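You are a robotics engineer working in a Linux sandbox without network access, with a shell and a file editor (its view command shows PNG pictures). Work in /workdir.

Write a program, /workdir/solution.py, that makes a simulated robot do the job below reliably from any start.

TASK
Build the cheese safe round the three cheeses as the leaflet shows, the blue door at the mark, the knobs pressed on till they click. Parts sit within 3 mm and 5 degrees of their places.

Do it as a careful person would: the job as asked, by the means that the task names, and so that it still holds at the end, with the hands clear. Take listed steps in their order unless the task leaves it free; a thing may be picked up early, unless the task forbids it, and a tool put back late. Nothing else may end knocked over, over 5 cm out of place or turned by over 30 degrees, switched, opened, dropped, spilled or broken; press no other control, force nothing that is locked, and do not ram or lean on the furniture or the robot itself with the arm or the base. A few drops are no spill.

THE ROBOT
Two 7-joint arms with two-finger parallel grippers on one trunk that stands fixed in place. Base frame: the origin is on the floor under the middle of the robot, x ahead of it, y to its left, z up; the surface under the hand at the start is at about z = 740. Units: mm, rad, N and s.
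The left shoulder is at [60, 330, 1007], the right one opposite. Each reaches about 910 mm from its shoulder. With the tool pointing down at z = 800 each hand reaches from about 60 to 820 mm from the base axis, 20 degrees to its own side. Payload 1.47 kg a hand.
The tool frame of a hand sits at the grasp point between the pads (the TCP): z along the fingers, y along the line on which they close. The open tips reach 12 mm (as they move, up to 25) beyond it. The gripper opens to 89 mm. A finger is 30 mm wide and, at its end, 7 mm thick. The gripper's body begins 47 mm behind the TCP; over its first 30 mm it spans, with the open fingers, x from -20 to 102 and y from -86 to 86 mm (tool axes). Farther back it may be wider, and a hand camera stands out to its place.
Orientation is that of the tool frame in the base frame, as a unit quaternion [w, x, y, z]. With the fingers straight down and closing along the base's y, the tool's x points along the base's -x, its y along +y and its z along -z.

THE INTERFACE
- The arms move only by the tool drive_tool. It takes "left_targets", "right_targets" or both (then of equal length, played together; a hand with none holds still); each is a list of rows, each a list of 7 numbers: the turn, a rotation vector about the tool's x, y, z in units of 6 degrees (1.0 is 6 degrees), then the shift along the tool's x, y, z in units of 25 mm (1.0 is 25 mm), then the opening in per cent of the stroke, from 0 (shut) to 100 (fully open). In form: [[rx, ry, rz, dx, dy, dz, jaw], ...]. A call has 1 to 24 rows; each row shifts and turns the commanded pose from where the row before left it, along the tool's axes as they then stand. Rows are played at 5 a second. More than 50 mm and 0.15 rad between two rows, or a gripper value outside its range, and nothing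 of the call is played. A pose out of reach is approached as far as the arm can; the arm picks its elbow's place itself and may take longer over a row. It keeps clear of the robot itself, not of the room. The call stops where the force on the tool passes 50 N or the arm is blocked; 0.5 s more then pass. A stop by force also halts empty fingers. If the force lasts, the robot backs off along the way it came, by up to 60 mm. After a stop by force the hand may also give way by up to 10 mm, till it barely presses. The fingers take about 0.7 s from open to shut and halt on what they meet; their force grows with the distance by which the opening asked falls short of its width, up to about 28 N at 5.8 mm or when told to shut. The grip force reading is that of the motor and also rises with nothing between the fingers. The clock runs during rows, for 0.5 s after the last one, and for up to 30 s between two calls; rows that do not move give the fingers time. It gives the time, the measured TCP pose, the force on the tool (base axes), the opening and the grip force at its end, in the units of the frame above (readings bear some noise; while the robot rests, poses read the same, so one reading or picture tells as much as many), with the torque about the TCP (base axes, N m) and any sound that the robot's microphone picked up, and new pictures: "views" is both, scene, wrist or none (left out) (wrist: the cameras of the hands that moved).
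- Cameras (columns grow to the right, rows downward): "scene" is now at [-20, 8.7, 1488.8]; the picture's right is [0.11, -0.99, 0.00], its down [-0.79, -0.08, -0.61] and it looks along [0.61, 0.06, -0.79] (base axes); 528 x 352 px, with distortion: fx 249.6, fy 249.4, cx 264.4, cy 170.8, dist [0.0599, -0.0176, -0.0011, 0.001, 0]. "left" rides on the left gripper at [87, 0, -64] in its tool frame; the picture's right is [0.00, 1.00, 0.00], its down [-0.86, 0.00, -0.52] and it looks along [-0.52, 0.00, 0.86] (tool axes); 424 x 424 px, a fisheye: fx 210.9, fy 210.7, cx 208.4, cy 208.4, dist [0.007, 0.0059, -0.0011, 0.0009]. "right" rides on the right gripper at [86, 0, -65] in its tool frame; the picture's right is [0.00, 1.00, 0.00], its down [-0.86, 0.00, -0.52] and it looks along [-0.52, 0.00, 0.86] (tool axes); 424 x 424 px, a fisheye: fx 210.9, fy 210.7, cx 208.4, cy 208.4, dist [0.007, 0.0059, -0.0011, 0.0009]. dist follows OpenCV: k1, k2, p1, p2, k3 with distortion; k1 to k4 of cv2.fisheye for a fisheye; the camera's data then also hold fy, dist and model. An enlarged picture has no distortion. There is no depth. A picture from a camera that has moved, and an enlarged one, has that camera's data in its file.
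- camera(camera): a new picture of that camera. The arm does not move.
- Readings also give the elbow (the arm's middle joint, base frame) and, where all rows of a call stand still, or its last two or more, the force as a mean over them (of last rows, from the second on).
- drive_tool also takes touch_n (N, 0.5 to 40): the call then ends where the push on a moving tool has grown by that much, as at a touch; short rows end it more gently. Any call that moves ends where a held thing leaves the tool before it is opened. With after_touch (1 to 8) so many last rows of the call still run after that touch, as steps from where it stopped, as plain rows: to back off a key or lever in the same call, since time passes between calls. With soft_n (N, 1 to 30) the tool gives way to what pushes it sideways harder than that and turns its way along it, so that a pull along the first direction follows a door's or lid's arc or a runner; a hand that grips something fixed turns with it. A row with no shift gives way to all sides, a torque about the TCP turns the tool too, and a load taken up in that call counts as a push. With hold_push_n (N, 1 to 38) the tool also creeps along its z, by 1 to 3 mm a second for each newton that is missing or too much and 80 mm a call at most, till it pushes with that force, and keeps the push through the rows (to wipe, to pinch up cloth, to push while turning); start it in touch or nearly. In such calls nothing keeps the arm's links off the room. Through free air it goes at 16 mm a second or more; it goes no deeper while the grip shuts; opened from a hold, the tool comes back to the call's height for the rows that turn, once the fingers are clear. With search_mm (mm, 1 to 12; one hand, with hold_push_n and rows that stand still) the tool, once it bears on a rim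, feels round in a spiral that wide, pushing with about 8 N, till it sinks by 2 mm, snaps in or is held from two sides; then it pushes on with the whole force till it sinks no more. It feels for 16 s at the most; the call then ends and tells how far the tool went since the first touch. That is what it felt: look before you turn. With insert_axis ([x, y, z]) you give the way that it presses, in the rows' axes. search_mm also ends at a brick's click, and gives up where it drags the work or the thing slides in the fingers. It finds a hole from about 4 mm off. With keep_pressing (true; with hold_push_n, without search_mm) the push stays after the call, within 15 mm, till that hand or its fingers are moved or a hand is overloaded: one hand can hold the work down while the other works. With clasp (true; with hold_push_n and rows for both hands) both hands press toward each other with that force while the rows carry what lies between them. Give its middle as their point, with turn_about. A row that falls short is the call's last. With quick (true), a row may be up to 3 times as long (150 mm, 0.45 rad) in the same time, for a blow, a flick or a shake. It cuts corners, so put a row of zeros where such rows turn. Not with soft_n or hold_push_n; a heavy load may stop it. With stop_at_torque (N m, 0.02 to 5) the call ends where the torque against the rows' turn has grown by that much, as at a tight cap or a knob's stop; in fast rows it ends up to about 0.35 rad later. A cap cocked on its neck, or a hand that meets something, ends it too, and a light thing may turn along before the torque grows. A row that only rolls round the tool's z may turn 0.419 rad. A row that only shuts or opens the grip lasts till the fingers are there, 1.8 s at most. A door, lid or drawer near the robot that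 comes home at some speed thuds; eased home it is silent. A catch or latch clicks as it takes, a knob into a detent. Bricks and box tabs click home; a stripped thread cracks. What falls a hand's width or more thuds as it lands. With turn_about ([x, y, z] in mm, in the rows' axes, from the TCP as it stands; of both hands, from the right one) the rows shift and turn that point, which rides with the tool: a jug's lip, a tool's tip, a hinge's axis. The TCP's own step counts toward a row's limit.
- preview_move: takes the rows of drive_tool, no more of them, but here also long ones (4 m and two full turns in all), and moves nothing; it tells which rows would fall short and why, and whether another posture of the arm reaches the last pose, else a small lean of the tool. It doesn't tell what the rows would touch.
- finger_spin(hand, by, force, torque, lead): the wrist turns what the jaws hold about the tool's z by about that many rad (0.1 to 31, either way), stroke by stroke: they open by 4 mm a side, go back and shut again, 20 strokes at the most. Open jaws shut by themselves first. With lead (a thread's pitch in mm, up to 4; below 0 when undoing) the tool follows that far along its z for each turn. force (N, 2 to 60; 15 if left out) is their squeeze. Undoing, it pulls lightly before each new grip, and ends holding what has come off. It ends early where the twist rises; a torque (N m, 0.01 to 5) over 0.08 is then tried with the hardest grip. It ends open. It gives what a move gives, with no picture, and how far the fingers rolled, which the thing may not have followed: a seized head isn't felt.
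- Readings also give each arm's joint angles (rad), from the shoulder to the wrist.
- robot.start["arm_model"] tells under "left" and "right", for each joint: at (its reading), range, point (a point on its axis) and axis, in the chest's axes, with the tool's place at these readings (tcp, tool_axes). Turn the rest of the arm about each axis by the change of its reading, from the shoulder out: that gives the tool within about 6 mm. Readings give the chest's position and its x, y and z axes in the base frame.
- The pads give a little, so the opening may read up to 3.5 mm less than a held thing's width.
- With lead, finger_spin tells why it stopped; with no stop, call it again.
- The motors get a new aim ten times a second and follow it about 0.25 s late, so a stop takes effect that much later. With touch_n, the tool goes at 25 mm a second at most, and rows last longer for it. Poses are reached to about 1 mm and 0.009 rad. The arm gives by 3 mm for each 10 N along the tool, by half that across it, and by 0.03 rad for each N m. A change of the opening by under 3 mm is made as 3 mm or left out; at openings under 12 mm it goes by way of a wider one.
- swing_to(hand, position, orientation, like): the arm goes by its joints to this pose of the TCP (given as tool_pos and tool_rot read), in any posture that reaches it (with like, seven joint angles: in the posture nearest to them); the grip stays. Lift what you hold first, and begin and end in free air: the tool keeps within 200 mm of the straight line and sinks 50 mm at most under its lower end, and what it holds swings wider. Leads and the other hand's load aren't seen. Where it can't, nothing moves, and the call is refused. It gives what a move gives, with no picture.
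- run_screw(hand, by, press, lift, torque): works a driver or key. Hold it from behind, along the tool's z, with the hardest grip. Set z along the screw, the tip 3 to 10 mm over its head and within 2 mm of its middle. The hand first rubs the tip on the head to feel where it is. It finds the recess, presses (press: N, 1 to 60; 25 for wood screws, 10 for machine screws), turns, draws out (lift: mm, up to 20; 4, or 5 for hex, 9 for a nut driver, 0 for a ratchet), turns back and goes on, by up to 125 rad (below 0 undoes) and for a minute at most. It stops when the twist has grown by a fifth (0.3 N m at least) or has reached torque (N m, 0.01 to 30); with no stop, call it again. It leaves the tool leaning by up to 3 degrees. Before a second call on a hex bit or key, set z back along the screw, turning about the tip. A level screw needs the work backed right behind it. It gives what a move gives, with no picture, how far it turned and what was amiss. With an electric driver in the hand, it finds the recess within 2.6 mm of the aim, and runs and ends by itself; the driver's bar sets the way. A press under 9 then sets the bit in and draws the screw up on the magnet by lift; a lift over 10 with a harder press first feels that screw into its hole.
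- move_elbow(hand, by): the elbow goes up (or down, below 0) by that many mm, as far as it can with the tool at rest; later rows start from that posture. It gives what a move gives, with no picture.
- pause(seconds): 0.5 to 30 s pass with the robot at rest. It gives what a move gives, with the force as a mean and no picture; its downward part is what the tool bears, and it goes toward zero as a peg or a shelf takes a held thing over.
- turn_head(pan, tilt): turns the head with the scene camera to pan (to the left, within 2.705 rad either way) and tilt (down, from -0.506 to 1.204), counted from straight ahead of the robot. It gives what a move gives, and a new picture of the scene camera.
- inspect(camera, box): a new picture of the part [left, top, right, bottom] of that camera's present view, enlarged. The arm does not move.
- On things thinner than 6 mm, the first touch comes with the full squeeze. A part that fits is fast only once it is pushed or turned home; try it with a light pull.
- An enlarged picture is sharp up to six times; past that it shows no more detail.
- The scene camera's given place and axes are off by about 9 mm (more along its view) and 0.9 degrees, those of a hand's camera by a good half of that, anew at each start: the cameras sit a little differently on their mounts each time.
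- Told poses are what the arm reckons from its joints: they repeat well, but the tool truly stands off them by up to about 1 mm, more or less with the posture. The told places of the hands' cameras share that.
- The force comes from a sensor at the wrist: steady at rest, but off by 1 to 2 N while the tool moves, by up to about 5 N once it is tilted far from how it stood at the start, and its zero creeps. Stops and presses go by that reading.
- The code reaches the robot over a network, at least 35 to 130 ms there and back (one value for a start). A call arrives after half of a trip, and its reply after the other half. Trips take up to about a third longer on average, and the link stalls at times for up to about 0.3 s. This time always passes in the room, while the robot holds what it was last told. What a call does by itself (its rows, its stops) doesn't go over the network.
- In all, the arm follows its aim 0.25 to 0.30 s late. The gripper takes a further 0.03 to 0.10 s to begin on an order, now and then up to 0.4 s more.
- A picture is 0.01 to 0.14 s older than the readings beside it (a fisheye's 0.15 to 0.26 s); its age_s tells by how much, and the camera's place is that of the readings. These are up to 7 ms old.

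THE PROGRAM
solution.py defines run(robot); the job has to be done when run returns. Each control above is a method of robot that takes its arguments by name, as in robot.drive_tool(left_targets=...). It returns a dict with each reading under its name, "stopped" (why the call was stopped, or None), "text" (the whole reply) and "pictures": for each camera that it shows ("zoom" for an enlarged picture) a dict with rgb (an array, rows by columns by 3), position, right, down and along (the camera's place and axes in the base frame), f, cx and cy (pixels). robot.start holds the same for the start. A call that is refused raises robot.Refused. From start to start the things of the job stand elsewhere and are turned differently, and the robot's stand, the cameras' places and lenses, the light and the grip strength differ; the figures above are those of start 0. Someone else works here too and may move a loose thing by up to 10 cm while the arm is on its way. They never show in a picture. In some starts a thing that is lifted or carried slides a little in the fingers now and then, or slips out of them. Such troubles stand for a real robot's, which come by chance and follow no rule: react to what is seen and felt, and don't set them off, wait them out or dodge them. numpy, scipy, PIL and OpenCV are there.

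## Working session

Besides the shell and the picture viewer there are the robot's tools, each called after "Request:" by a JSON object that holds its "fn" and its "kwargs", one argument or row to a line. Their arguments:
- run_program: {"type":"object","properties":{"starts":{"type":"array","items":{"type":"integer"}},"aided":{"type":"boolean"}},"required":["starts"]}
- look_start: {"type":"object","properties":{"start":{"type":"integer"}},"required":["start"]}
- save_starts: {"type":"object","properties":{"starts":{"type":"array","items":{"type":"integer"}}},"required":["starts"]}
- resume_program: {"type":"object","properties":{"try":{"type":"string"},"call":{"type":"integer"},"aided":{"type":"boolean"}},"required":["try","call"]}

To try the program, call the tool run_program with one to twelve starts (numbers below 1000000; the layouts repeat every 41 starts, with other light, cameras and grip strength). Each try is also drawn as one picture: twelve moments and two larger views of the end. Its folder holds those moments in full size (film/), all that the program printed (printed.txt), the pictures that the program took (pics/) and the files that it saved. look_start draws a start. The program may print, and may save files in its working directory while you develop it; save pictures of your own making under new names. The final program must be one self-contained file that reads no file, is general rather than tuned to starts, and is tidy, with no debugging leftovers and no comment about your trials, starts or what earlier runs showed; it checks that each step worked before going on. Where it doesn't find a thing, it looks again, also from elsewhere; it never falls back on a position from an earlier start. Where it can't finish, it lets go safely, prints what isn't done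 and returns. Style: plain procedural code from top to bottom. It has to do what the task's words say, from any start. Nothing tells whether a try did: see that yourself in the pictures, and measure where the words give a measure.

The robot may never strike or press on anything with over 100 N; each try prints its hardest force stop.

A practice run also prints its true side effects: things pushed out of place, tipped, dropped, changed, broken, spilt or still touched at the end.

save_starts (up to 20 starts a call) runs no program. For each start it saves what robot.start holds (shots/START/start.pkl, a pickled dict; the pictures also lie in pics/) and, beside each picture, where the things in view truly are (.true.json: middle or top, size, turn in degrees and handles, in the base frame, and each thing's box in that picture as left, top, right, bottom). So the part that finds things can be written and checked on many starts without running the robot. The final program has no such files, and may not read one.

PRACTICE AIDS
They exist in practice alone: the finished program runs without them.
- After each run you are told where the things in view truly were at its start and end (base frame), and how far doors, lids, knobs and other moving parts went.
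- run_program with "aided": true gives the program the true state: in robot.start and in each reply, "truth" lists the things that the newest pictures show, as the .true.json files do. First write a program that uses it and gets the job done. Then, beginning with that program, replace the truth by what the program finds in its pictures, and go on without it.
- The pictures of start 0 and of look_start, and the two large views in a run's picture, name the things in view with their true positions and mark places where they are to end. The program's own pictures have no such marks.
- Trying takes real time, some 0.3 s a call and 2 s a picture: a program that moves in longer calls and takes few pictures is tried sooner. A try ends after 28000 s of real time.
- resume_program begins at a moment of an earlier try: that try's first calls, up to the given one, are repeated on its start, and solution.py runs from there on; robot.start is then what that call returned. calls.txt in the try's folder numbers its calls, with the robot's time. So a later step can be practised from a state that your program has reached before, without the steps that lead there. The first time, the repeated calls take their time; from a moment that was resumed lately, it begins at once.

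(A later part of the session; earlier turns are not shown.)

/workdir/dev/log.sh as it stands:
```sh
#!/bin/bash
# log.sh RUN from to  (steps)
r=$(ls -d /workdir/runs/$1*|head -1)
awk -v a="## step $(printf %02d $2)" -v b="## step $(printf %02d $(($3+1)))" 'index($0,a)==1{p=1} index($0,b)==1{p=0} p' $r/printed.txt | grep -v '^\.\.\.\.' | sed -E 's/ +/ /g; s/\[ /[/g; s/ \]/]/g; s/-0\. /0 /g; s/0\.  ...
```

```bash
cd /workdir; cat src/g_steps.py
```

```text
# ---------------------------------------------------------------- handling

def take_turn(hand):
    """Let one hand work, with the other out of its way and its camera measured."""
    if link["at work"] != hand or twisted(hand):
        park(link["at work"])
    link["at work"] = hand
    if not mount[hand].any():
        calibrate(hand)


def hover(hand, pose, height):
    travel(hand, within_reach(hand, raised(pose, height), 4.0))


def take(hand, name, grasp):
    """Grip a thing whose place is known, and lift it free."""
    width, wide, above, free, _ = handling(kind_of(name), grasp)
    pose = things[name] @ grasp
    travel(hand, raised(pose, above))
    if drive(hand, [pose], 5.0, touch_n=6.0):
        early = tool(hand)[2, 3] - pose[2, 3]
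        rise(hand, above - early if early > 6 else 2.5)
        if early > 6:
            raise Trouble("the fingers met something on their way to the %s" % kind_of(name))
    set_jaw(hand, LIGHT_GRIP.get(kind_of(name), 0.0))
    if empty(hand, kind_of(name)) or opening(hand) > width + 3.0:
        let_go(hand, wide, above)
        raise Trouble("the fingers missed the %s" % kind_of(name))
    held = inv(tool(hand)) @ things[name]
    held[1, 3] = inv(grasp)[1, 3]
    load[hand], link["taken from"] = (name, held), (things.pop(name), seat.pop(name, None))
    link.setdefault(("home", name), link["taken from"])
    fallen.discard(name)
    if rise(hand, free, 10.0):
        raise Trouble("the %s does not come free" % kind_of(name))


def pick_up(names, goal, hands):
    """Take one of some like things, by a grasp that suits its goal. One that has toppled is first stood up."""
    if not names:
        raise Trouble("a part is not to be found")
    for _ in range(9):
        toppled = [name for name in names if lying(name)][:1]
        _, hand, name, pose = choose_grasp(toppled, None, SHOULDER) if toppled else choose_grasp(names, goal, hands)
        if hand is None:
            raise Trouble("no hand can take a %s to its place" % kind_of(names[0]))
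        grasp = inv(things[name]) @ pose
        jaw[hand], above = handling(kind_of(name), grasp)[1:3]
        take_turn(hand)
        hover(hand, things[name] @ grasp, max(above, 170) if name == "roof" else above)
        if locate(hand, name):
            take(hand, name, grasp)
            if not toppled:
                return hand
            stand_up(hand)
    raise Trouble("the %s does not stay in place" % kind_of(name))


def stand_up(hand):
    """Take the held cheese or knob, which had toppled, to a free place and tip it toward upright there.
    If the grasp does not allow that, lay it down so that it can be taken better."""
    name, held = load[hand]
    kind, lean = kind_of(name), lean_of(link["taken from"][0])
    width, wide = HANDLING[kind][:2]
    place = free_place(hand, name, tool(hand), [things["base"]])
    facing, tipped = place @ frame(yaw=heading(hand, grip(*place[:3, 3]))), pinch(2, width, 0, 63)
    righting = lean_of(tipped @ held) < lean - 70
    hold, turns = (tipped, (60, -60, 90, -90, 120, -120)) if righting else (resting(kind, lean) @ inv(held), (0, 40, -40, 80, -80))
    cost, pose = best_pose(hand, [facing @ frame(yaw=turn) @ hold for turn in turns], 30, wide, all_but())
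    if cost >= BARRED:
        raise Trouble("there is no room to stand the %s up" % kind)
    hover(hand, pose, 30)
    rise(hand, -36, 3.0, touch_n=3.0)
    release(hand, upright(pose @ held, TABLE) if righting else pose @ held)


def let_go(hand, wide, above):
    load.pop(hand, None)
    set_jaw(hand, wide)
    hold = within_reach(hand, raised(tool(hand), above), 2.0)
    drive(hand, [hold], 20.0)


def release(hand, pose, holder=None):
    """Leave the held thing standing at a pose."""
    name, held = load[hand]
    things[name] = pose
    if holder:
        seat[name] = holder
    let_go(hand, *handling(kind_of(name), inv(held))[1:3])
    return name


def settle(hand, goal, point=(0, 0, 0), within=(0.6, 0.6, 1.0)):
    """Bring the held thing to a pose, so that one point of it is true within some mm along the thing's axes."""
    held = load[hand][1]
    drive(hand, [goal @ inv(held)], 15.0)
    for _ in range(7):
        miss = apply(goal, point) - apply(tool(hand) @ held, point)
        if (np.abs(miss @ goal[:3, :3]) < within).all():
            break
        drive(hand, [frame(*miss) @ tool(hand)])


def lower(hand, goal, touch):
    """Lower the held thing till it bears. Tells how far above its goal it stays."""
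    held = load[hand][1]
    rise(hand, goal[2, 3] - 4.0 - (tool(hand) @ held)[2, 3], 4.0, touch_n=touch)
    return (tool(hand) @ held)[2, 3] - goal[2, 3]


def set_in(hand, goal, clear, touch, point=(0, 0, 0), holder="base"):
    """Lower the held thing into its place from `clear` mm above it. Where it bears too early, try round about."""
    for x, y in ((0, 0), (0, 0), (2, 0), (-2, 0), (0, 2), (0, -2)):
        settle(hand, raised(goal @ frame(x, y), clear), point)
        height = lower(hand, goal, touch)
        if height < 3.5:
            return release(hand, goal, holder)
        rise(hand, max(clear - height, 0.0) + 5.0)
        measure_load(hand)
    raise Trouble("the %s does not go into its place" % kind_of(load[hand][0]))


def present(hand, pose):
    """Hold a sheet near a pose, turned so that the head sees its face, and see from there how it hangs."""
    if not edge_on(hand):
        return
    head, grasp = eye_of(link["head"]), inv(load[hand][1])
    way = (head - pose)[:3, 3] / np.linalg.norm((head - pose)[:3, 3])
    turned = [pose @ frame(yaw=turn) for turn in (0, 12, -12, 24, -24, 36, -36)]
    hover(hand, max(turned, key=lambda at: min(abs(way @ at[:3, 1]), 0.35) - (abs(wrist_turn(hand, at @ grasp)) > 150)) @ grasp, 20)
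    call("pause", seconds=0.5)
    search_load(hand, zoom("scene", head, corners_of(carried(), 25)), [1.5, 1, 1.5, 0.5, 1.5, 0.5])
    name, held = load[hand]
    risen = (tool(hand) @ (held - inv(grasp)))[2, 3]   # nothing slides upward: a small rise is the camera's error
    load[hand] = name, inv(tool(hand)) @ raised(tool(hand) @ held, -np.clip(risen, 0.0, 4.0))


def keep_low(hand, pose):
    """Carry a knob close over the table to the foot of the safe, well behind the table's edge, to lift it only there.
    If it fell from a height, it would roll far."""
    start, body, safe = tool(hand), body_of(hand), solids_of(["base"] + riders("base"))
    if load[hand][0] not in KNOBS or start[2, 3] > TABLE + 100:
        return
    feet = [frame(*offset) @ pose for radius in (80, 110, 150, 200, 260)
            for offset in circle(0, 0, radius, start[2, 3] - pose[2, 3], 24)]
    for foot in sorted(feet, key=lambda at: apart(at, pose) + 1.5 * max(150 - on_table(at[:3, 3]), 0)):
        if (strain(hand, foot) < BARRED and room_for(body, foot, all_but()) > 20
                and all(room_for(body, step, safe) > 20 for step in crossing(hand, start, foot))):
            return travel(hand, foot)


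def bring(hand, place, inward=0.0):
    """Carry the held thing over a place on the base, or some mm inward of it, and see how it hangs.
    Gives the place, turned as the thing will stand in it."""
    name, held = load[hand]
    cost, pose = best_delivery(hand, [name], things["base"] @ place, inv(held))
    if cost >= BARRED:
        raise Trouble("the %s hand cannot bring the %s to its place" % (hand, kind_of(name)))
    waiting = frame(*things["base"][:3, :2] @ place[:2, 3] * -inward / 80) @ raised(pose @ held, HANDLING[kind_of(name)][4])
    present(hand, waiting)
    keep_low(hand, waiting @ inv(held))
    hover(hand, waiting @ inv(load[hand][1]), 0)
    measure_load(hand)
    return inv(things["base"]) @ pose @ held


def sight(hand, name, place, points):
    """Measure the base or the roof in a picture of some points round a place. Gives the picture."""
    pic = look(hand, apply(things["base"] @ place, points))
    if not locate(hand, name, pic):
        raise Trouble("the %s has moved" % name)
    return pic


def set_down(hand, goal, holder=None):
    """Stand the held thing on the table or in its rack."""
    name, held = load[hand]
    goal = best_hold(hand, kind_of(name), goal, inv(held), 40, all_but(holder))[1] @ held
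    present(hand, raised(goal, 60))
    hover(hand, goal @ inv(load[hand][1]), 45)
    measure_load(hand)
    if holder != "panel rack":
        return set_in(hand, goal, HANDLING[kind_of(name)][3], 4.0, holder=holder)
    thread(hand, raised(goal, 22), 73.5)
    lower(hand, goal, 8.0)
    return release(hand, goal, holder)


def slide_base(path):
    """Pinch the base from above and slide it along a path."""
    _, hand, width, grasp = sliding_grip(path)
    if hand is None:
        raise Trouble("no hand can slide the base")
    if width < 10:   # held by a single wall, the base may swing: it is only drawn a little nearer
        path = path[:2] + [pose for pose in path[2:]
                           if apart(pose, path[0]) < 55 and abs(wrap(yaw_of(pose) - yaw_of(path[0]))) < 15]
    take_turn(hand)
    jaw[hand] = width + 22.0
    hover(hand, things["base"] @ grasp, 120)
    if not locate(hand, "base"):
        return
    pose = things["base"] @ grasp
    travel(hand, raised(pose, 16))
    if drive(hand, [raised(pose, 3)], 4.0, touch_n=5.0):
        raise Trouble("the fingers met something on their way to the base")
    set_jaw(hand, width + 7.0)
    rise(hand, -8, 1.0, touch_n=3.0)
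    rise(hand, 1.0 + finger_reach(width) - finger_reach(opening(hand)))
    set_jaw(hand, 0.0)
    if abs(opening(hand) - width) < 4:
        grasp = inv(things["base"]) @ tool(hand)
        for pose in path[1:]:
            if drive(hand, [pose @ grasp], 12.0, touch_n=20.0):
                break
        relocate("base", upright(tool(hand) @ inv(grasp), TABLE))
    let_go(hand, width + 12.0, 30)
    hover(hand, grip(*things["base"][:3, 3], yaw_of(tool(hand))), 220)
    locate(hand, "base")


def put_cheese(hand, place):
    place = bring(hand, place)
    sight(hand, "base", place, lattice([-110, 110], [-110, 110], [0]))
    set_in(hand, things["base"] @ place, 9, 4.0)


def put_post(hand, place):
    place = bring(hand, place)
    sight(hand, "base", place, lattice([-40, 90], [-40, 90], [0]))
    goal = things["base"] @ place
    name = set_in(hand, goal, TENON + 4, 8.0, (0, 0, -TENON))
    if not locate(hand, name) or apart(things[name], goal) > 3:
        raise Trouble("the post does not stand in its socket")


def post_at(pose):
    return min(POSTS, key=lambda name: apart(things[name], pose) if seat.get(name) == "base" else np.inf)


def mouth_of(goal):
    """The pose midway between the tops of the two grooves that take a sheet, and how far they lie from it."""
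    ends = []
    for side in (-1, 1):
        grooves = apply(things[post_at(goal @ frame(80 * side))], [(7, 0, POST_TOP), (0, 7, POST_TOP)])
        ends.append(min(grooves, key=lambda groove: np.linalg.norm(groove - goal[:3, 3])))
    way = ends[1] - ends[0]
    return frame(*(ends[0] + way / 2), np.degrees(np.arctan2(way[1], way[0]))), np.linalg.norm(way) / 2


def dip(hand, depth):
    """Feel whether the held thing goes down freely by some mm. If it bears, it is taken back up."""
    start = tool(hand)
    if not rise(hand, -depth, 2.0, touch_n=4.0) and force(hand)[2] - link["hanging"] < 1.5:
        return True
    rise(hand, start[2, 3] - tool(hand)[2, 3])
    if force(hand)[2] - link["hanging"] > 2.5:
        raise Trouble("the %s hangs lower than it seemed" % kind_of(load[hand][0]))
    measure_load(hand)
    return False


def thread(hand, mouth, half):
    """Set the lower corners of the held sheet into their grooves, one after the other."""
    side = max((-1, 1), key=lambda end: spare_reach(hand, mouth @ pitch(2.5 * end) @ inv(load[hand][1])))
    first, second = frame(side * HALF_PANEL), frame(-side * HALF_PANEL)
    for inset, across in ((2, 0), (3, 0.8), (3, -0.8), (3, 1.6), (3, -1.6), (3.5, 0)):
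        corner = mouth @ frame(side * (half - inset), across, 1.5)
        settle(hand, corner @ pitch(2.5 * side) @ inv(first), first[:3, 3], (0.7, 0.35, 0.8))
        if dip(hand, 4.5):
            break
    else:
        raise Trouble("the first corner does not find its groove")
    for nudge, swerve in ((0.2, 0), (1.2, 0), (0.8, 0.8), (0.8, -0.8), (0.8, 1.6), (0.8, -1.6), (2.2, 0)):
        corner = mouth @ frame(side * (half + nudge - 2 * HALF_PANEL), across + swerve, 1.5)
        settle(hand, corner @ twist([0, 0, 0, 0, 2.0 * side, -side * swerve * 0.4]) @ inv(second), second[:3, 3], (0.5, 0.35, 0.8))
        if dip(hand, 4.5):
            return
    raise Trouble("the second corner does not find its groove")


def lowest(hand):
    return apply(tool(hand), hand_points(opening(hand)))[:, 2].min()


def slide_home(hand, mouth, half):
    """Thread the held sheet into its grooves and slide it down to the base, or till the fingers reach the roof."""
    thread(hand, mouth, half)
    goal, held = mouth @ frame(z=-POST_TOP), load[hand][1]
    drive(hand, [raised(mouth, -8) @ inv(held)], 4.0)
    short = max(POST_TOP + ROOF_TOP + (tool(hand) @ held)[2, 3] - lowest(hand), 0.0) * ("roof" in fitted)
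    if force(hand)[2] - link["hanging"] > 3.0 or not -3.0 < lower(hand, goal, 12.0) - short < 6.0:
        raise Trouble("the %s does not go down its grooves" % kind_of(load[hand][0]))
    name = release(hand, goal, "base")
    if recognise(look(hand), name) is None:
        raise Trouble("the %s does not stand in its grooves" % kind_of(name))


def put_panel(hand, place):
    place = bring(hand, place, 45.0)
    pic = sight(hand, "base", place, lattice([-105, 105], [-25, 25], [0, POST_TOP]))
    for side in (-80, 80):
        locate(hand, post_at(things["base"] @ place @ frame(side)), pic)
    mouth, half = mouth_of(things["base"] @ place)
    drive(hand, [raised(mouth, 12) @ inv(load[hand][1])], 20.0)
    slide_home(hand, mouth, half)


def inspect_safe(hand):
    """Measure the base and its posts from above with the empty hand."""
    take_turn(hand)
    for _ in range(3):
        middle = things["base"][:3, 3]
        hover(hand, grip(*middle, heading(hand, grip(*middle))) @ frame(-20), 290)
        pic = look(hand, corners_of(solids_of(["base"] + riders("base")), 10))
        if locate(hand, "base", pic):
            break
    for name in POSTS:
        pose = recognise(pic, name)
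        things[name] = things[name] if pose is None else pose


def put_roof(hand, place):
    bring(hand, place)
    pins = np.array([apply(things[post_at(things["base"] @ corner)], (*PIN, 0)) for corner in PLACES["post"]])
    way = pins[1] + pins[2] - pins[0] - pins[3] + np.cross(pins[2] + pins[3] - pins[0] - pins[1], [0, 0, 1])
    goal = frame(*pins.mean(0), np.degrees(np.arctan2(way[1], way[0]))) @ frame(z=POST_TOP)
    set_in(hand, goal, PIN_TOP - POST_TOP + 4, 10.0)
    hover(hand, tool(hand), 130)
    locate(hand, "roof")


def put_knob(hand, place):
    place = bring(hand, place)
    sight(hand, "roof", place, lattice([-60, 60], [-60, 60], [0]))
    set_in(hand, things["base"] @ place, 14, 4.0)


def press(name):
    """Press a knob with the shut finger tips till it clicks."""
    hand = link["at work"]
    if apart(tool(hand), things[name]) > 40:
        hover(hand, best_hold(hand, "knob", things[name], GRIPS["knob"][0][1], 40, all_but(name))[1], 60)
        if not locate(hand, "roof"):
            raise Trouble("the safe has moved")
    top = tool(hand)
    top[:3, 3] = raised(things[name], KNOB_TOP)[:3, 3]
    top = top @ frame(z=-finger_reach(0.0))
    drive(hand, [raised(top, 12)])
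    set_jaw(hand, 0.0)
    link["heard"] = ""
    for push in (18.0, 26.0, 34.0):
        rise(hand, -60.0, 3.0, touch_n=push)
        drive(hand, [raised(top, 12)], 10.0)
        if "snap" in link["heard"] or "click" in link["heard"]:
            return
    raise Trouble("the knob does not click")


def put_door(hand, place):
    place = bring(hand, place)
    sight(hand, "roof", place, lattice([-130, 130], [-30, 30], [POST_TOP]))
    slot = things["base"] @ place @ frame(z=POST_TOP + ROOF_TOP)
    drive(hand, [raised(slot, 12) @ inv(load[hand][1])], 20.0)
    thread(hand, slot, 73.5)
    slide_home(hand, *mouth_of(things["base"] @ place))
    set_jaw(hand, 0.0)
    rise(hand, things["door"][2, 3] + DOOR_TOP - 5.0 - lowest(hand), 4.0, touch_n=6.0)
    proud = lowest(hand) - things["door"][2, 3] - DOOR_TOP
    rise(hand, 40.0)
    if abs(proud) > 3.5:
        raise Trouble("the door does not stand on the base")
```

```bash
cd /workdir; cat src/z_run.py; cat dev/build.sh dev/p.py dev/t30.py; cat dev/ed.py
```

```text
# ---------------------------------------------------------------- the job

def search(pics):
    """Find all that is missing: in the head's pictures first, then from the hands, also behind the safe."""
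    survey(pics)
    x, y = things["base"][:2, 3]
    for hand, side in (("right", -1), ("left", 1)):
        for view in ((x + 90, y + 60 * side), (430, 330 * side), (560, 150 * side), (480, -80 * side)):
            if missing():
                take_turn(hand)
                hover(hand, grip(*view, TABLE, heading(hand, grip(*view, TABLE))), 290)
                survey([look(hand)])
    if missing():
        raise Trouble("the %s is not seen" % kind_of(missing()[0]))


def find_kit():
    """Find everything on the table, and learn from the base how the cameras sit."""
    for hand in SHOULDER:
        swing(hand, park_pose(hand))
    things.clear()
    pics = overview()
    survey(pics)
    if "base" not in things:
        raise Trouble("the base is not seen")
    take_turn("right")
    register_head(pics)
    find_edge(pics)
    for name in loose(list(things)):
        if name != "base":
            forget(name)
    search(pics)
    for name in ("roof", *RACKED):
        refine(pics, name)


def place_base():
    """Slide the base to where both hands reach it well, with what is in its way set aside."""
    for _ in range(6):
        path = choose_site()
        for name in in_the_way(path):
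            goal = free_place("right", name, things[name], path)
            set_down(pick_up([name], goal, ("right",)), goal)
        if len(path) > 1:
            slide_base(path)
        if apart(things["base"], path[-1]) < 12 and abs(wrap(yaw_of(things["base"]) - yaw_of(path[-1]))) < 6:
            return
    raise Trouble("the base does not slide to its place")


def install(names, put, place):
    """Take one of some like parts and put it into a place on the base."""
    goal = things["base"] @ place
    link["bound for"] = goal, "base"
    waiting = [name for name in names if name in things and name not in fitted]
    misplaced = [name for name in waiting if seat.get(name) == "base"]
    hand = link["at work"]
    if hand not in load:
        hand = pick_up(misplaced or waiting, goal, HANDS[kind_of(names[0])])
    name, _ = load[hand]
    put(hand, place)
    fitted.append(name)


def install_roof():
    if not load and "roof" in things and things["roof"][2, 3] < TABLE + 100:
        inspect_safe("right")
    install(["roof"], put_roof, PLACES["roof"][0])


def clear_hand():
    """Put away what is held, and take the hand out of the way."""
    hand = link["at work"]
    if hand in load:
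        name, _ = load[hand]
        if kind_of(name) in ROUND:
            set_down(hand, free_place(hand, name, tool(hand), [things["base"]]))
        else:
            set_down(hand, *link["home", name])
    park(hand)


def look_again():
    """See from the head whether the large things are still in their places, and find what is missing."""
    clear_hand()
    pics = overview()
    for name in loose(["base", "roof", "post rack", "panel rack"]):
        shown = top_of_safe() if name == "base" else name
        if name not in fallen and fit_large(pics[1:], shown)[1] < 0.6 and follow(pics, name):
            refine(pics, shown)
    search(pics)


def persist(step, *arguments):
    """Do a step. After a mishap, look afresh and try again; a thing still in the hand gets a second try first."""
    for attempt in range(9):
        try:
            if attempt and step is not find_kit and not (load and attempt % 2 and step is not place_base):
                look_again()
            return step(*arguments)
        except Trouble as trouble:
            reason = trouble
    raise reason


def far_first(kind):
    return sorted(PLACES[kind], key=lambda place: -apart(things["base"] @ place, frame(*SHOULDER["left"])))


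def build():
    persist(find_kit)
    persist(place_base)
    for names, put in ((CHEESES, put_cheese), (POSTS, put_post), (PANELS, put_panel)):
        for place in far_first(kind_of(names[0])):
            persist(install, names, put, place)
    persist(install_roof)
    for place in far_first("knob"):
        persist(install, KNOBS, put_knob, place)
        persist(press, fitted[-1])
    persist(install, ["door"], put_door, PLACES["door"][0])


def run(robot):
    wake(robot)
    try:
        build()
    except Trouble as trouble:
        left = [name for name in CHEESES + POSTS + PANELS + ["roof"] + KNOBS + ["door"] if name not in fitted]
        print("Stopped because %s. Not done: %s." % (trouble, ", ".join(left)))
    try:
        clear_hand()
    except Trouble as trouble:
        print("The hand is not clear: %s." % trouble)
#!/bin/bash
# usage: build.sh            final program
#        build.sh dev        with logging
#        build.sh RUN STEP   with logging, resuming after that step of that run
#        build.sh file.py    with a test file
cd /workdir
if [ -z "$1" ]; then cat src/[a-z]_*.py > solution.py
elif [ -f "$1" ]; then cat src/[a-z]_*.py dev/hooks.py dev/full.py "$1" > solution.py
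else cat src/[a-z]_*.py dev/hooks.py dev/full.py > solution.py
  if [ -n "$2" ]; then r=$(basename $(ls -d runs/$1*|head -1)); echo "RESUME=('$r',$2)" >> solution.py; grep "== $(printf %02d $2):" runs/$r/printed.txt; fi
fi
python -m py_compile solution.py && (python -m pyflakes solution.py 2>/dev/null | grep -v redefinition; wc -l solution.py)
exec(open('/workdir/dev/off.py').read())
link['now']={}; link['at work']='right'
for h in SHOULDER:
    P=park_pose(h); link['now'][h+'_tool_pos']=P[:3,3]; link['now'][h+'_tool_rot']=np.roll(Rotation.from_matrix(P[:3,:3]).as_quat(),1); link['now'][h+'_gripper_width']=88
L=pickle.load(open('/workdir/dev/layouts.pkl','rb'))
def desc(c,h,n,pose):
    if h is None: return 'NONE'
    g=inv(things[n])@pose
    return f"{c:.0f}/t{np.degrees(np.arccos(min(1,-g[2,2]))):.0f}/z{g[2,3]:.0f}"+('/ENDS' if by_ends(n,g) else '')
for s in (map(int,sys.argv[1:]) if sys.argv[1:] else sorted(L)):
    things.clear(); seat.clear(); fitted.clear(); things.update(L[s][0]); seat.update(L[s][1]); link['edge']=L[s][2]; t=time.time(); link['at work']='right'
    b=things['base']; path=choose_site(); t=time.time()-t; site=path[-1]; bl=in_the_way(path)
    g=sliding_grip(path) if len(path)>1 else (0,None,None)
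    out=f"{s} site {site[:2,3].round()} yaw {yaw_of(site):.0f} turn {wrap(yaw_of(site)-yaw_of(b)):.0f} strain {site_strain(site[None])[0]:.1f} slide {g[0]:.1f} {g[1]} {g[2]} blk {len(bl)} {t:.0f}s |"
    things['base']=site
    for n in CHEESES+KNOBS: things.pop(n)
    for n,p in zip(POSTS,PLACES['post']): things[n]=site@p; seat[n]='base'
    link['at work']='left'; todo=list(PANELS)
    for p in sorted(PLACES['panel'],key=lambda place:-apart(site@place,frame(*SHOULDER['left']))):
        r=choose_grasp(todo,site@p,('left',)); out+=' '+desc(*r)
        if r[1]: todo.remove(r[2]); things[r[2]]=site@p
    link['at work']='right'; r=choose_grasp(['roof'],site@PLACES['roof'][0],('right',)); out+=' roof '+desc(*r); things['roof']=site@PLACES['roof'][0]
    for n,p in zip(KNOBS,PLACES['knob']): things[n]=site@p
    link['at work']='left'; out+=' door '+desc(*choose_grasp(['door'],site@PLACES['door'][0],('left',)))
    print(out,flush=True)
exec(open('/workdir/dev/off.py').read())
st=pickle.load(open('/workdir/runs/040_start50/state_05.pkl','rb'))
for k in('link','jaw','mount','things','seat','load'): globals()[k].update(st[k])
for place in PLACES['post']:
    goal=things['base']@place; print('goal',goal[:3,3],yaw_of(goal))
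    for cost,g in GRIPS['post']:
        d=best_delivery('left',POSTS,goal,g); p=goal@g
        print(' ',cost,round(yaw_of(g)),'deliver',round(d[0],1),'spare',spare_reach('left',raised(p,46)).round(),'turn',wrist_turn('left',p).round(),'room',round(room_for(hand_points(42),p,all_but(*POSTS))),'take',[round(best_hold('left','post',things[n],g,72,all_but(n))[0],1) for n in POSTS])
def sub(f,a,b):
    f='/workdir/src/'+f; s=open(f).read(); assert s.count(a)==1,(f,a,s.count(a)); open(f,'w').write(s.replace(a,b))
def func(f,name,new):
    import re
    f='/workdir/src/'+f; s=open(f).read(); m=re.search(r'^def %s\(.*?(?=^\S|\Z)'%name,s,re.S|re.M); assert m,(f,name)
    rest=s[m.end():]
    open(f,'w').write(s[:m.start()]+(new.strip('\n')+'\n\n\n' if new else '')+rest)
```

```bash
cd /workdir; cat dev/t31.py dev/hooks.py dev/full.py dev/off.py; ls runs | tail -40; head -c 1500 runs/040_start48/calls.txt
```

```text
import re,glob,numpy as np
D=[]
for r in sorted(glob.glob('/workdir/runs/03[389]_*')+glob.glob('/workdir/runs/04*')):
    prev=None
    for l in open(r+'/printed.txt'):
        m=re.match(r"\s+\[(\d+)\] (settle|dip) .*?-> (\w*) pos \[[^\]]*\] F \[([^\]]+)\]",l)
        if m:
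            F=[float(x) for x in m[4].split()]
            if m[2]=='settle': prev=F
            elif m[3]=='True': D.append((round(F[2]-prev[2],1),r[-11:],m[1]))
D.sort(); a=np.array([d[0] for d in D]); print(len(a),np.percentile(a,[1,5,25,50,75,90,95,99])); print(D[-22:])
# ---- dev hooks
import pickle, time, traceback
from PIL import Image
np.set_printoptions(precision=2,suppress=True,linewidth=200)
DBG={'n':0,'calls':0,'save':True,'t0':time.time(),'verbose':True}
def draw(pic,items,k=1.5):
    im=cv2.resize(np.asarray(pic['rgb']),None,fx=k,fy=k,interpolation=cv2.INTER_CUBIC)
    for (kind,pose,edges,others),col in items:
        pts,_=outline(pic,kind,pose,EDGES.get(kind) if edges is None else edges,list(others))
        if len(pts):
            for u in project(pic,eye_of(pic),apply(pose,pts)): cv2.circle(im,tuple(np.rint(((u+.5)*k-.5)*16).astype(int).tolist()),12,col,-1,cv2.LINE_AA,4)
    return im
_fit=fit
def fit(pics,kind,pose,span,slack=None,edges=None,others=(),pivot=np.eye(4)):
    Q,sh=_fit(pics,kind,pose,span,slack,edges,others,pivot); DBG['n']+=1
    print(f"  [{DBG['calls']}] fit#{DBG['n']} {kind} d{untwist(inv(pose@pivot)@Q@pivot)} share {sh:.2f} at {Q[:3,3]} {yaw_of(Q):.1f}")
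    if DBG['save']:
        Image.fromarray(draw(pics[0],[((kind,Q,edges,others),(255,0,255))])).save(f"fit{DBG['n']:03d}.jpg",quality=88)
        slim=[{k:v for k,v in p.items() if k not in('soft','colours')} for p in pics]
        if len(pics)==1: pickle.dump((slim,kind,pose,span,slack,edges,others,pivot,dict(mount)),open(f"fit{DBG['n']:03d}.pkl",'wb'))
    return Q,sh
_call=call
def call(command,**a):
    DBG['calls']+=1
    r=_call(command,**a)
    snd=[l for l in r.get('text','').split('\n') if any(w in l.lower() for w in('sound','click','thud','heard','slid','slip','out of reach'))]
    if (r.get('stopped') and ('as much as was asked' not in r['stopped'] or a.get('touch_n') in (8.0,20.0,6.0))) or snd: print(f"  [{DBG['calls']}] {command} t={r.get('time_s')} stopped={str(r.get('stopped'))[:150]} {snd}")
    return r
def keep(label):
    st=dict(link={k:v for k,v in link.items() if k not in("robot","pans")},jaw=jaw,mount=mount,things=things,seat=seat,load=load,fitted=fitted,calls=DBG['calls'])
    pickle.dump(st,open(f'state_{label}.pkl','wb')); print(f"== {label}: call {DBG['calls']} t={link['now']['time_s']} real {time.time()-DBG['t0']:.0f} q {np.array(link['now'][link['at work']+'_joint angles'])[:3]}")
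def restore(robot,path):
    st=pickle.load(open(path,'rb'))
    for k in('link','jaw','mount','things','seat','load'): globals()[k].update(st[k])
    fitted[:]=st.get('fitted',[]); link.setdefault('bound for',(None,None)); link.setdefault("heard",""); link["pans"]=itertools.cycle((0.1,-0.1,0.0)); link['robot']=robot; DBG['calls']=st['calls']
def show():
    print(' | '.join(f"{n} {p[0,3]:.1f},{p[1,3]:.1f},{yaw_of(p):.1f}" for n,p in things.items()))
def trace(name,extra=lambda *a,**k:''):
    f=globals()[name]
    def g(*a,**k):
        r=f(*a,**k); h=a[0] if a and isinstance(a[0],str) and a[0] in SHOULDER else None
        s=f" pos {tool(h)[:3,3]} F {force(h)} w {opening(h)} g {link['now'][h+'_gripper_force']}" if h else ''
        print(f"  [{DBG['calls']}] {name} t={link['now']['time_s']} {[round(float(x),1) if not isinstance(x,str) else x for x in a if isinstance(x,(str,int,float))]} -> {round(r,2) if isinstance(r,float) else str(r)[:17] if isinstance(r,(str,bool,np.bool_)) else ''}{s} {extra(*a,**k)}")
        return r
    globals()[name]=g
for n in('set_jaw','lower'): trace(n)
trace('adjust',lambda c,*a:f"{mount[c]} {things['base'][:2,3]} {yaw_of(things['base']):.2f}")
trace('settle',lambda h,goal,point=(0,0,0),*a,**k:f"miss {(apply(goal,point)-apply(tool(h)@load[h][1],point))@goal[:3,:3]} rot {untwist(inv(goal)@tool(h)@load[h][1])[3:]}")
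trace('dip'); trace('press')
_mo=mouth_of
def mouth_of(g):
    m,h=_mo(g); print('  mouth',untwist(inv(g)@m),'half',round(h,2)); return m,h
MID={'cheese':18,'post':67.5,'panel':64,'door':83,'knob':10.5,'roof':17}
def tru(pose,kind):
    T=[t for t in link['now'].get('truth',[]) if t['name'].split('_')[0].split(' ')[0]==kind or kind in t['name'] and 'rack' not in t['name']]
    if not T: return ''
    m=(pose@frame(z=MID[kind]))[:3,3]; t=min(T,key=lambda t:np.linalg.norm(np.array(t['centre'])-m))
    return f"truth-belief {np.array(t['centre'])-m}"
_fl=fit_load
def fit_load(*a):
    global fit
    f,fit=fit,_fit
    try: r=_fl(*a)
    finally: fit=f
    DBG['merit']=r[1]; return r
def _note(what,hand,before,pic):
    name,held=load[hand]; DBG['n']+=1
    print(f"  [{DBG['calls']}] {what}#{DBG['n']} {name} slid {untwist(held@inv(before))} merit {DBG['merit']:.2f} {tru(tool(hand)@held,kind_of(name))}")
    k=kind_of(name); Image.fromarray(draw(pic,[((k,tool(hand)@held,HELD_EDGES.get(k),all_but()),(255,0,255))])).save(f"fit{DBG['n']:03d}.jpg",quality=88)
    pickle.dump(({k:v for k,v in pic.items() if k not in('soft','colours')},hand,name,before,tool(hand),dict(things),dict(mount)),open(f"held{DBG['n']:03d}.pkl",'wb'))
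_sl=search_load
def search_load(hand,pic,slack):
    b=load[hand][1]
    try: _sl(hand,pic,slack)
    finally: _note('head' if pic['camera']=='scene' else 'hand',hand,b,pic)
_lk=look
def look(*a):
    DBG['pic']=_lk(*a); return DBG['pic']
_ml=measure_load
def measure_load(hand):
    n,b=load[hand]; _ml(hand)
    if kind_of(n)=='panel': _note('edge',hand,b,DBG['pic'])
# ---- dev tail
_persist=persist
DBG['step']=0; DBG['skip']=0
def persist(step,*a):
    DBG['step']+=1
    if DBG['step']<=DBG['skip']: return
    label=f"{DBG['step']:02d}"
    what=step.__name__+(' '+kind_of(a[0][0]) if step.__name__=='install' else '')
    print('## step',label,what)
    r=_persist(step,*a); keep(label)
    if DBG['step']<=2: show()
    return r
_init=Trouble.__init__
def _tinit(self,*a):
    DBG.setdefault('tr',[]).append((DBG['calls'],a[0][:50])); _init(self,*a); fr=traceback.extract_stack()[:-1]
    print(f"!! [{DBG['calls']}] t={link['now']['time_s']} TROUBLE {a} in",' < '.join(f.name for f in fr[::-1][:6]))
Trouble.__init__=_tinit
_cg=choose_grasp
def choose_grasp(names,goal,hands):
    r=_cg(names,goal,hands)
    if goal is not None and r[1]: print(f"  [{DBG['calls']}] grasp cost {r[0]:.1f} {r[1]} {r[2]} at {things[r[2]][:3,3]} tilt {np.degrees(np.arccos(min(1,-r[3][2,2]))):.0f}")
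    return r
_cs=choose_site
def choose_site():
    p=_cs(); print('  site',p[-1][:2,3],'from',p[0][:2,3],'turn',round(wrap(yaw_of(p[-1])-yaw_of(p[0]))),'strain',site_strain(p[-1][None]),in_the_way(p)); return p
_fo=follow
def follow(pics,name):
    b=things[name][:2,3].copy(); r=_fo(pics,name); print(f"  [{DBG['calls']}] follow {name} {r} {b} -> {things[name][:2,3]}")
    if DBG['save']: pickle.dump([{k:v for k,v in p.items() if k not in('soft','colours')} for p in pics],open(f"follow{DBG['calls']:03d}.pkl",'wb'))
    return r
_ov=overview
def overview():
    pics=_ov(); pickle.dump([{k:v for k,v in p.items() if k not in('soft','colours')} for p in pics],open(f"survey{DBG['calls']:03d}.pkl",'wb')); return pics
_run=run
RESUME=None
def run(robot):
    global wake
    if RESUME:
        DBG['skip']=RESUME[1]; wake=lambda r: restore(r,f'/workdir/runs/{RESUME[0]}/state_{RESUME[1]:02d}.pkl')
    try: _run(robot)
    except Exception: traceback.print_exc(file=__import__('sys').stdout); print('!! CRASH')
    show(); print(('.'*999+'\n')*3+'== end',link['now']['time_s'],'real',round(time.time()-DBG['t0']),'fitted',len(fitted),'troubles',DBG.get('tr'))
# offline loader
import sys, pickle, json, time, glob
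from PIL import Image
for f in sorted(glob.glob('/workdir/src/[a-y]_*.py')): exec(compile(open(f).read(),f,'exec'))
np.set_printoptions(precision=2,suppress=True,linewidth=200)
for c in('scene','left','right'): mount[c]=np.zeros(6)
def loadpic(path):
    d=json.load(open(path+'.json')); d['rgb']=np.array(Image.open(path+'.png').convert('RGB')); return d
def truth(s): return json.load(open(f'/workdir/shots/{s}/pics/000_scene.true.json'))['things']
def draw(pic,items,k=2):
    im=cv2.resize(np.asarray(pic['rgb']),None,fx=k,fy=k,interpolation=cv2.INTER_CUBIC)
    for kind,pose,edges in items:
        pts,_=outline(pic,kind,pose,EDGES.get(kind) if edges is None else edges,[])
        if len(pts):
            for u in project(pic,eye_of(pic),apply(pose,pts)): cv2.circle(im,tuple(np.rint(((u+.5)*k-.5)*16).astype(int).tolist()),14,(255,0,255),-1,cv2.LINE_AA,4)
    return im
def save(ims,cols,name='/workdir/dev/m.png'):
    h=max(i.shape[0] for i in ims); w=max(i.shape[1] for i in ims); rows=(len(ims)+cols-1)//cols
    M=np.zeros((rows*h,cols*w,3),np.uint8)
    for k,i in enumerate(ims): M[(k//cols)*h:(k//cols)*h+i.shape[0],(k%cols)*w:(k%cols)*w+i.shape[1]]=i
    Image.fromarray(M).save(name)
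def replay(path):
    slim,kind,pose,span,slack,edges,others,pivot,m=pickle.load(open(path,'rb')); mount.update(m)
    pics=[dict(p,soft=cv2.GaussianBlur(np.asarray(p["rgb"], np.float32), (0, 0), 0.7)) for p in slim]
    return pics,kind,pose,span,slack,edges,others,pivot
def misses(pic,kind,pose,edges=None,others=(),lit=False,reach=4):
    pts,ways=outline(pic,kind,pose,EDGES.get(kind) if edges is None else edges,list(others))
    pts,pix,nor=edge_matches(pic,pose,pts,ways,reach,lit)
    s=np.linalg.norm(sensitivity(pic,pose,pts,nor)[:,:3],axis=1)
    return pts,((pix-project(pic,eye_of(pic),apply(pose,pts)))*nor).sum(1)/s
033_start14
033_start15
033_start16
033_start17
033_start18
033_start19
034_start15
035_start15
036_start0
036_start15
036_start16
036_start18
037_start0
037_start15
037_start16
037_start18
038_start0
038_start15
038_start16
038_start17
038_start18
038_start7
039_start42
039_start43
039_start44
039_start46
039_start51
039_start57
039_start59
039_start60
040_start41
040_start43
040_start45
040_start46
040_start48
040_start50
040_start51
040_start56
040_start58
040_start60
1 4.8 s swing_to
2 9.3 s swing_to
3 10.4 s turn_head
4 10.5 s inspect
5 10.6 s inspect
6 10.7 s inspect
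7 10.7 s inspect
8 10.8 s inspect
9 10.9 s inspect
10 23.9 s drive_tool
11 24.9 s pause
12 25.0 s inspect
13 29.1 s drive_tool
14 30.2 s pause
15 30.3 s inspect
16 33.3 s drive_tool
17 34.3 s pause
18 34.4 s inspect
19 37.5 s drive_tool
20 38.5 s pause
21 38.6 s inspect
22 57.7 s drive_tool
23 58.8 s pause
24 58.9 s inspect
25 60.0 s drive_tool
26 62.2 s drive_tool
27 63.6 s drive_tool
28 64.7 s drive_tool
29 67.7 s drive_tool
30 68.8 s pause
31 68.8 s inspect
32 70.4 s drive_tool
33 72.5 s drive_tool
34 73.7 s drive_tool
35 74.7 s drive_tool
36 77.5 s drive_tool
37 78.5 s pause
38 78.6 s inspect
39 79.7 s drive_tool
40 82.0 s drive_tool
41 83.0 s drive_tool
42 84.3 s drive_tool
43 89.2 s drive_tool
44 90.2 s pause
45 90.3 s inspect
46 91.8 s drive_tool
47 93.9 s drive_tool
48 94.9 s drive_tool
49 96.1 s drive_tool
50 98.8 s drive_tool
51 99.9 s pause
52 100.0 s inspect
53 101.2 s drive_tool
54 103.6 s drive_tool
55 105.0 s drive_tool
56 106.2 s drive_tool
57 111.8 s drive_tool
58 114.8 s drive_tool
59 115.8 s pause
60 115.9 s inspect
61 117.4 s drive_tool
62 119.5 s drive_tool
63 120.5 s drive_tool
64 121.8 s drive_tool
65 125.7 s drive_tool
66 126.8 s pause
67 126.8 s inspect
68 128.0 s drive_tool
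69 130.2 s drive_tool
70 131.2 s drive_tool
71 132.2 s drive_tool
72 137.8 s drive_tool
73 140.9 s drive_tool
74 142.0 s pause
75 142.0 s inspect
76 143.5 s drive_tool
77 145.5 
```

```bash
cd /workdir; dev/log.sh 040_start48 9 12 | grep -v "fit#" | cut -c1-260 | head -70
```

```text
## step 09 install post
 [246] grasp cost 2.8 left post 3 at [553.56 382.2 764.] tilt 0
 [255] set_jaw t=413.4 ['left', 0.0] -> pos [554.8 383. 879.1] F [-0.2 0 -0.1] w 24.1 g 23.8 
 [260] hand#193 post 3 slid [0.24 0.22 0.66 0.41 0.31 0.65] merit 0.99 truth-belief [0.28 -0.39 0.97]
 [265] settle t=431.0 ['left'] -> pos [457.9 148.8 905.8] F [0.4 -0.1 -1.] w 24.1 g 24.3 miss [-0.48 0.38 -0.04] rot [0.32 -0.06 0.03]
 [266] lower t=433.1 ['left', 8.0] -> -0.76 pos [458.6 149.1 885.] F [-0.7 1.1 3.6] w 24.1 g 23.7 
 [267] set_jaw t=434.5 ['left', 42.0] -> pos [458.5 149.1 885.] F [0.1 0.3 -0.4] w 42.1 g 0.2 
== 09: call 270 t=437.0 real 652 q [0.34 -0.09 0.09]
## step 10 install panel
 [270] grasp cost 3.8 left panel 1 at [667.35 355.67 746.] tilt 0
 [278] set_jaw t=448.4 ['left', 0.0] -> pos [669.7 355.8 868.4] F [-0.2 0.3 -0.2] w 6.1 g 23.0 
 [282] head#220 panel 1 slid [-0.83 0.64 0.69 0.56 -0.01 -0.42] merit 0.94 truth-belief [-0.2 -0.25 0.48]
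 [285] edge#221 panel 1 slid [0.23 -0.89 0 -0.64 0 0.2] merit 0.87 truth-belief [-0.22 0.17 0.48]
 mouth [0.26 0.16 130 0 0 -0.17] half 72.86
 [289] settle t=462.7 ['left'] -> pos [619.1 73.6 1027.3] F [-0.1 0.2 -0.8] w 6.1 g 23.1 miss [0.15 0.35 0.3] rot [-0.15 0.01 -0.21]
 [290] dip t=463.9 ['left', 4.5] -> True pos [619.2 73.6 1022.1] F [-0.2 0.3 -0.8] w 6.1 g 23.1 
 [295] settle t=468.0 ['left'] -> pos [620.2 74.4 1021.8] F [0 0.2 -0.8] w 6.1 g 23.2 miss [0.08 -0.27 0.27] rot [-0.23 0.07 -0.04]
 [296] dip t=469.2 ['left', 4.5] -> True pos [620.4 73.5 1017.1] F [-0.1 0 -0.7] w 6.1 g 23.4 
 [299] lower t=477.9 ['left', 12.0] -> -0.87 pos [619.6 69.6 892.2] F [-1.4 0.9 6.3] w 6.1 g 23.5 
 [300] set_jaw t=479.3 ['left', 22.0] -> pos [619.4 69.6 892.2] F [-0.2 0.1 -0.5] w 22.0 g 0.1 
== 10: call 303 t=481.6 real 718 q [0.41 0.52 0.03]
## step 11 install panel
 [303] grasp cost 4.5 left panel 2 at [710.86 349.2 746.] tilt 0
 [311] set_jaw t=495.1 ['left', 0.0] -> pos [710.6 350 859.8] F [-0.3 -0.1 -0.3] w 6.1 g 23.4 
 [316] head#250 panel 2 slid [-0.25 0.18 0.35 0.13 0.31 0.11] merit 0.97 truth-belief [0.17 0.08 0.74]
 [319] edge#251 panel 2 slid [-0.04 1.25 0 0.15 0 -0.15] merit 0.91 truth-belief [-0.42 0.43 0.05]
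 mouth [0.18 -0.53 130 0 0 -0.05] half 72.89
 [325] settle t=515.6 ['left'] -> pos [536.2 -10.2 1018.9] F [0.2 0.2 -0.7] w 6.1 g 23.2 miss [0.2 0.06 -0.2] rot [-0.05 -0.01 -0.23]
 [326] dip t=516.8 ['left', 4.5] -> True pos [536.1 -10 1013.7] F [-0.2 0.1 -0.5] w 6.1 g 23.4 
 [327] settle t=517.6 ['left'] -> pos [535. -10 1013.4] F [-0.1 0.1 -0.7] w 6.1 g 22.9 miss [0.22 -0.31 -0.42] rot [-0.04 -0.05 0.35]
 [328] dip t=518.8 ['left', 4.5] -> True pos [534.9 -10.3 1008.6] F [0.3 0.2 -0.6] w 6.1 g 23.0 
 [331] lower t=527.5 ['left', 12.0] -> -0.64 pos [539.4 -9.6 883.5] F [-0.9 0.4 3.2] w 6.1 g 23.7 
 [332] set_jaw t=529.0 ['left', 22.0] -> pos [539.3 -9.5 883.4] F [0 -0.2 -0.5] w 22.0 g 0.1 
== 11: call 335 t=531.2 real 802 q [0.68 0.42 -0.08]
## step 12 install panel
 [335] grasp cost 13.8 left panel 3 at [752.44 343.95 746.] tilt 7
 [343] set_jaw t=543.3 ['left', 0.0] -> pos [745.6 300.9 863.1] F [0.5 -0.1 0.2] w 6.1 g 23.3 
 [347] head#264 panel 3 slid [0.83 -1.23 2.96 0.28 0.15 -0.02] merit 0.90 truth-belief [-2.09 -1.22 3.62]
 [350] edge#265 panel 3 slid [0.01 2.15 0 0.06 0 -0.08] merit 0.79 truth-belief [-1.17 0.84 2.92]
 mouth [0.14 -0.26 130 0 0 -0.09] half 73.41
 [361] settle t=565.5 ['left'] -> pos [578.7 149.7 1025.8] F [0.1 0 -0.8] w 6.1 g 23.2 miss [-0.01 -0.48 0.12] rot [0.25 0.33 -0.07]
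 [362] dip t=566.7 ['left', 4.5] -> True pos [579. 149.8 1021.6] F [0.2 0 -1.] w 6.1 g 23.3 
 [368] settle t=571.8 ['left'] -> pos [576.6 150.3 1020.8] F [-0.1 0.3 -1.] w 6.1 g 22.8 miss [-0.03 0.28 -0.37] rot [-0.32 -0.17 -0.03]
 [372] edge#271 panel 3 slid [-0.05 0.3 0 -0.1 0 -0.01] merit 0.67 truth-belief [-1.77 0.99 4.41]
 [372] dip t=574.9 ['left', 4.5] -> False pos [576.6 150.3 1019.3] F [-0.2 -0.1 -0.8] w 6.1 g 23.1 
 [380] settle t=581.6 ['left'] -> pos [576.9 150.4 1020.8] F [-0.1 -0.1 -1.] w 6.1 g 23.5 miss [-0.31 -0.5 -0.09] rot [0.16 0.29 -0.05]
 [381] dip t=582.9 ['left', 4.5] -> True pos [576.4 150.4 1016.8] F [0 0.2 0.5] w 6.1 g 23.2 
 [384] lower t=590.8 ['left', 12.0] -> 27.24 pos [584.2 150.6 917.7] F [0.1 -0.1 1.] w 6.1 g 22.8 
!! [384] t=590.8 TROUBLE ('the panel does not go down its grooves',) in slide_home < put_panel < install < persist < persist < build
 [387] head#272 panel 3 slid [2.53 0.13 6. 0.09 0.21 -0.16] merit 0.44 truth-belief [-8.27 4.66 53.49]
 [390] edge#273 panel 3 slid [0.01 -0.19 0 0.13 0 0.08] merit 0.59 truth-belief [-9.27 0.31 52.77]
 mouth [0.14 -0.2 130 0 0 -0.12] half 73.25
 [395] settle t=606.6 ['left'] -> pos [576.4 151.2 1033.] F [0.2 0 -0.7] w 6.1 g 22.9 miss [-0.15 0.31 -0.49] rot [-0.27 0.12 0.44]
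 [396] dip t=607.8 ['left', 4.5] -> True pos [576.2 151.1 1028.4] F [0 0.1 -0.9] w 6.1 g 23.3 
 [404] settle t=614.4 ['left'] -> pos [574.9 150.6 1026.9] F [0.1 -0.1 -0.8] w 6.1 g 23.0 miss [0.05 -0.03 -0.19] rot [-0.2 -0.04 -0.14]
 [405] dip t=615.6 ['left', 4.5] -> True pos [575.3 150.7 1022.4] F [0 0 -0.9] w 6.1 g 23.2 
 [408] lower t=623.7 ['left', 12.0] -> 24.23 pos [581.4 149. 920.7] F [0.1 -0.1 0.3] w 6.1 g 23.6 
!! [408] t=623.7 TROUBLE ('the panel does not go down its grooves',) in slide_home < put_panel < install < persist < persist < build
 [412] head#295 panel 3 slid [2.67 0.42 0.95 -0.12 -0.08 0.13] merit 0.48 truth-belief [2.8 10.69 58.23]
 [415] edge#296 panel 3 slid [-0.02 -1.43 0 -0.22 0 0.05] merit 0.58 truth-belief [36.45 -3.37 -26.31]
 [418] settle t=640.7 ['left'] -> pos [746.2 301.9 898.7] F [-0.2 -0.1 -1.] w 6.1 g 23.1 miss [0.35 0.01 -0.33] rot [0.28 -0.33 -0.18]
 [419] dip t=641.9 ['left', 4.5] -> True pos [745.9 302. 893.9] F [0 0 -0.7] w 6.1 g 23.2 
 [423] settle t=645.2 ['left'] -> pos [746.7 298.8 893.4] F [-0.2 0 -0.9] w 6.1 g 23.6 miss [-0.41 0.11 -0.68] rot [0.05 0.24 0.31]
 [424] dip t=646.4 ['left', 4.5] -> True pos [747.1 299.9 888.5] F [-0.1 -0.1 -1.1] w 6.1 g 22.9 
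 [425] lower t=648.2 ['left', 8.0] -> -4.16 pos [746.7 298.5 867.9] F [0.1 -0.4 -0.9] w 6.1 g 23.0 
 [426] set_jaw t=649.3 ['left', 22.0] -> pos [746.6 298.7 867.6] F [-0.1 -0.4 -0.7] w 22.0 g 0.0 
@@ found []
 [437] grasp cost 15.0 left panel 3 at [752.41 343.78 746.] tilt 7
 [446] set_jaw t=679.1 ['left', 0.0] -> pos [747.3 301. 862.8] F [-1. 0.3 2.8] w 6.1 g 23.5 
 [450] head#315 panel 3 slid [-6.01 -0.1 6.09 0.62 -14.73 -0.07] merit 0.63 truth-belief [-22.1 8.51 8.27]
```

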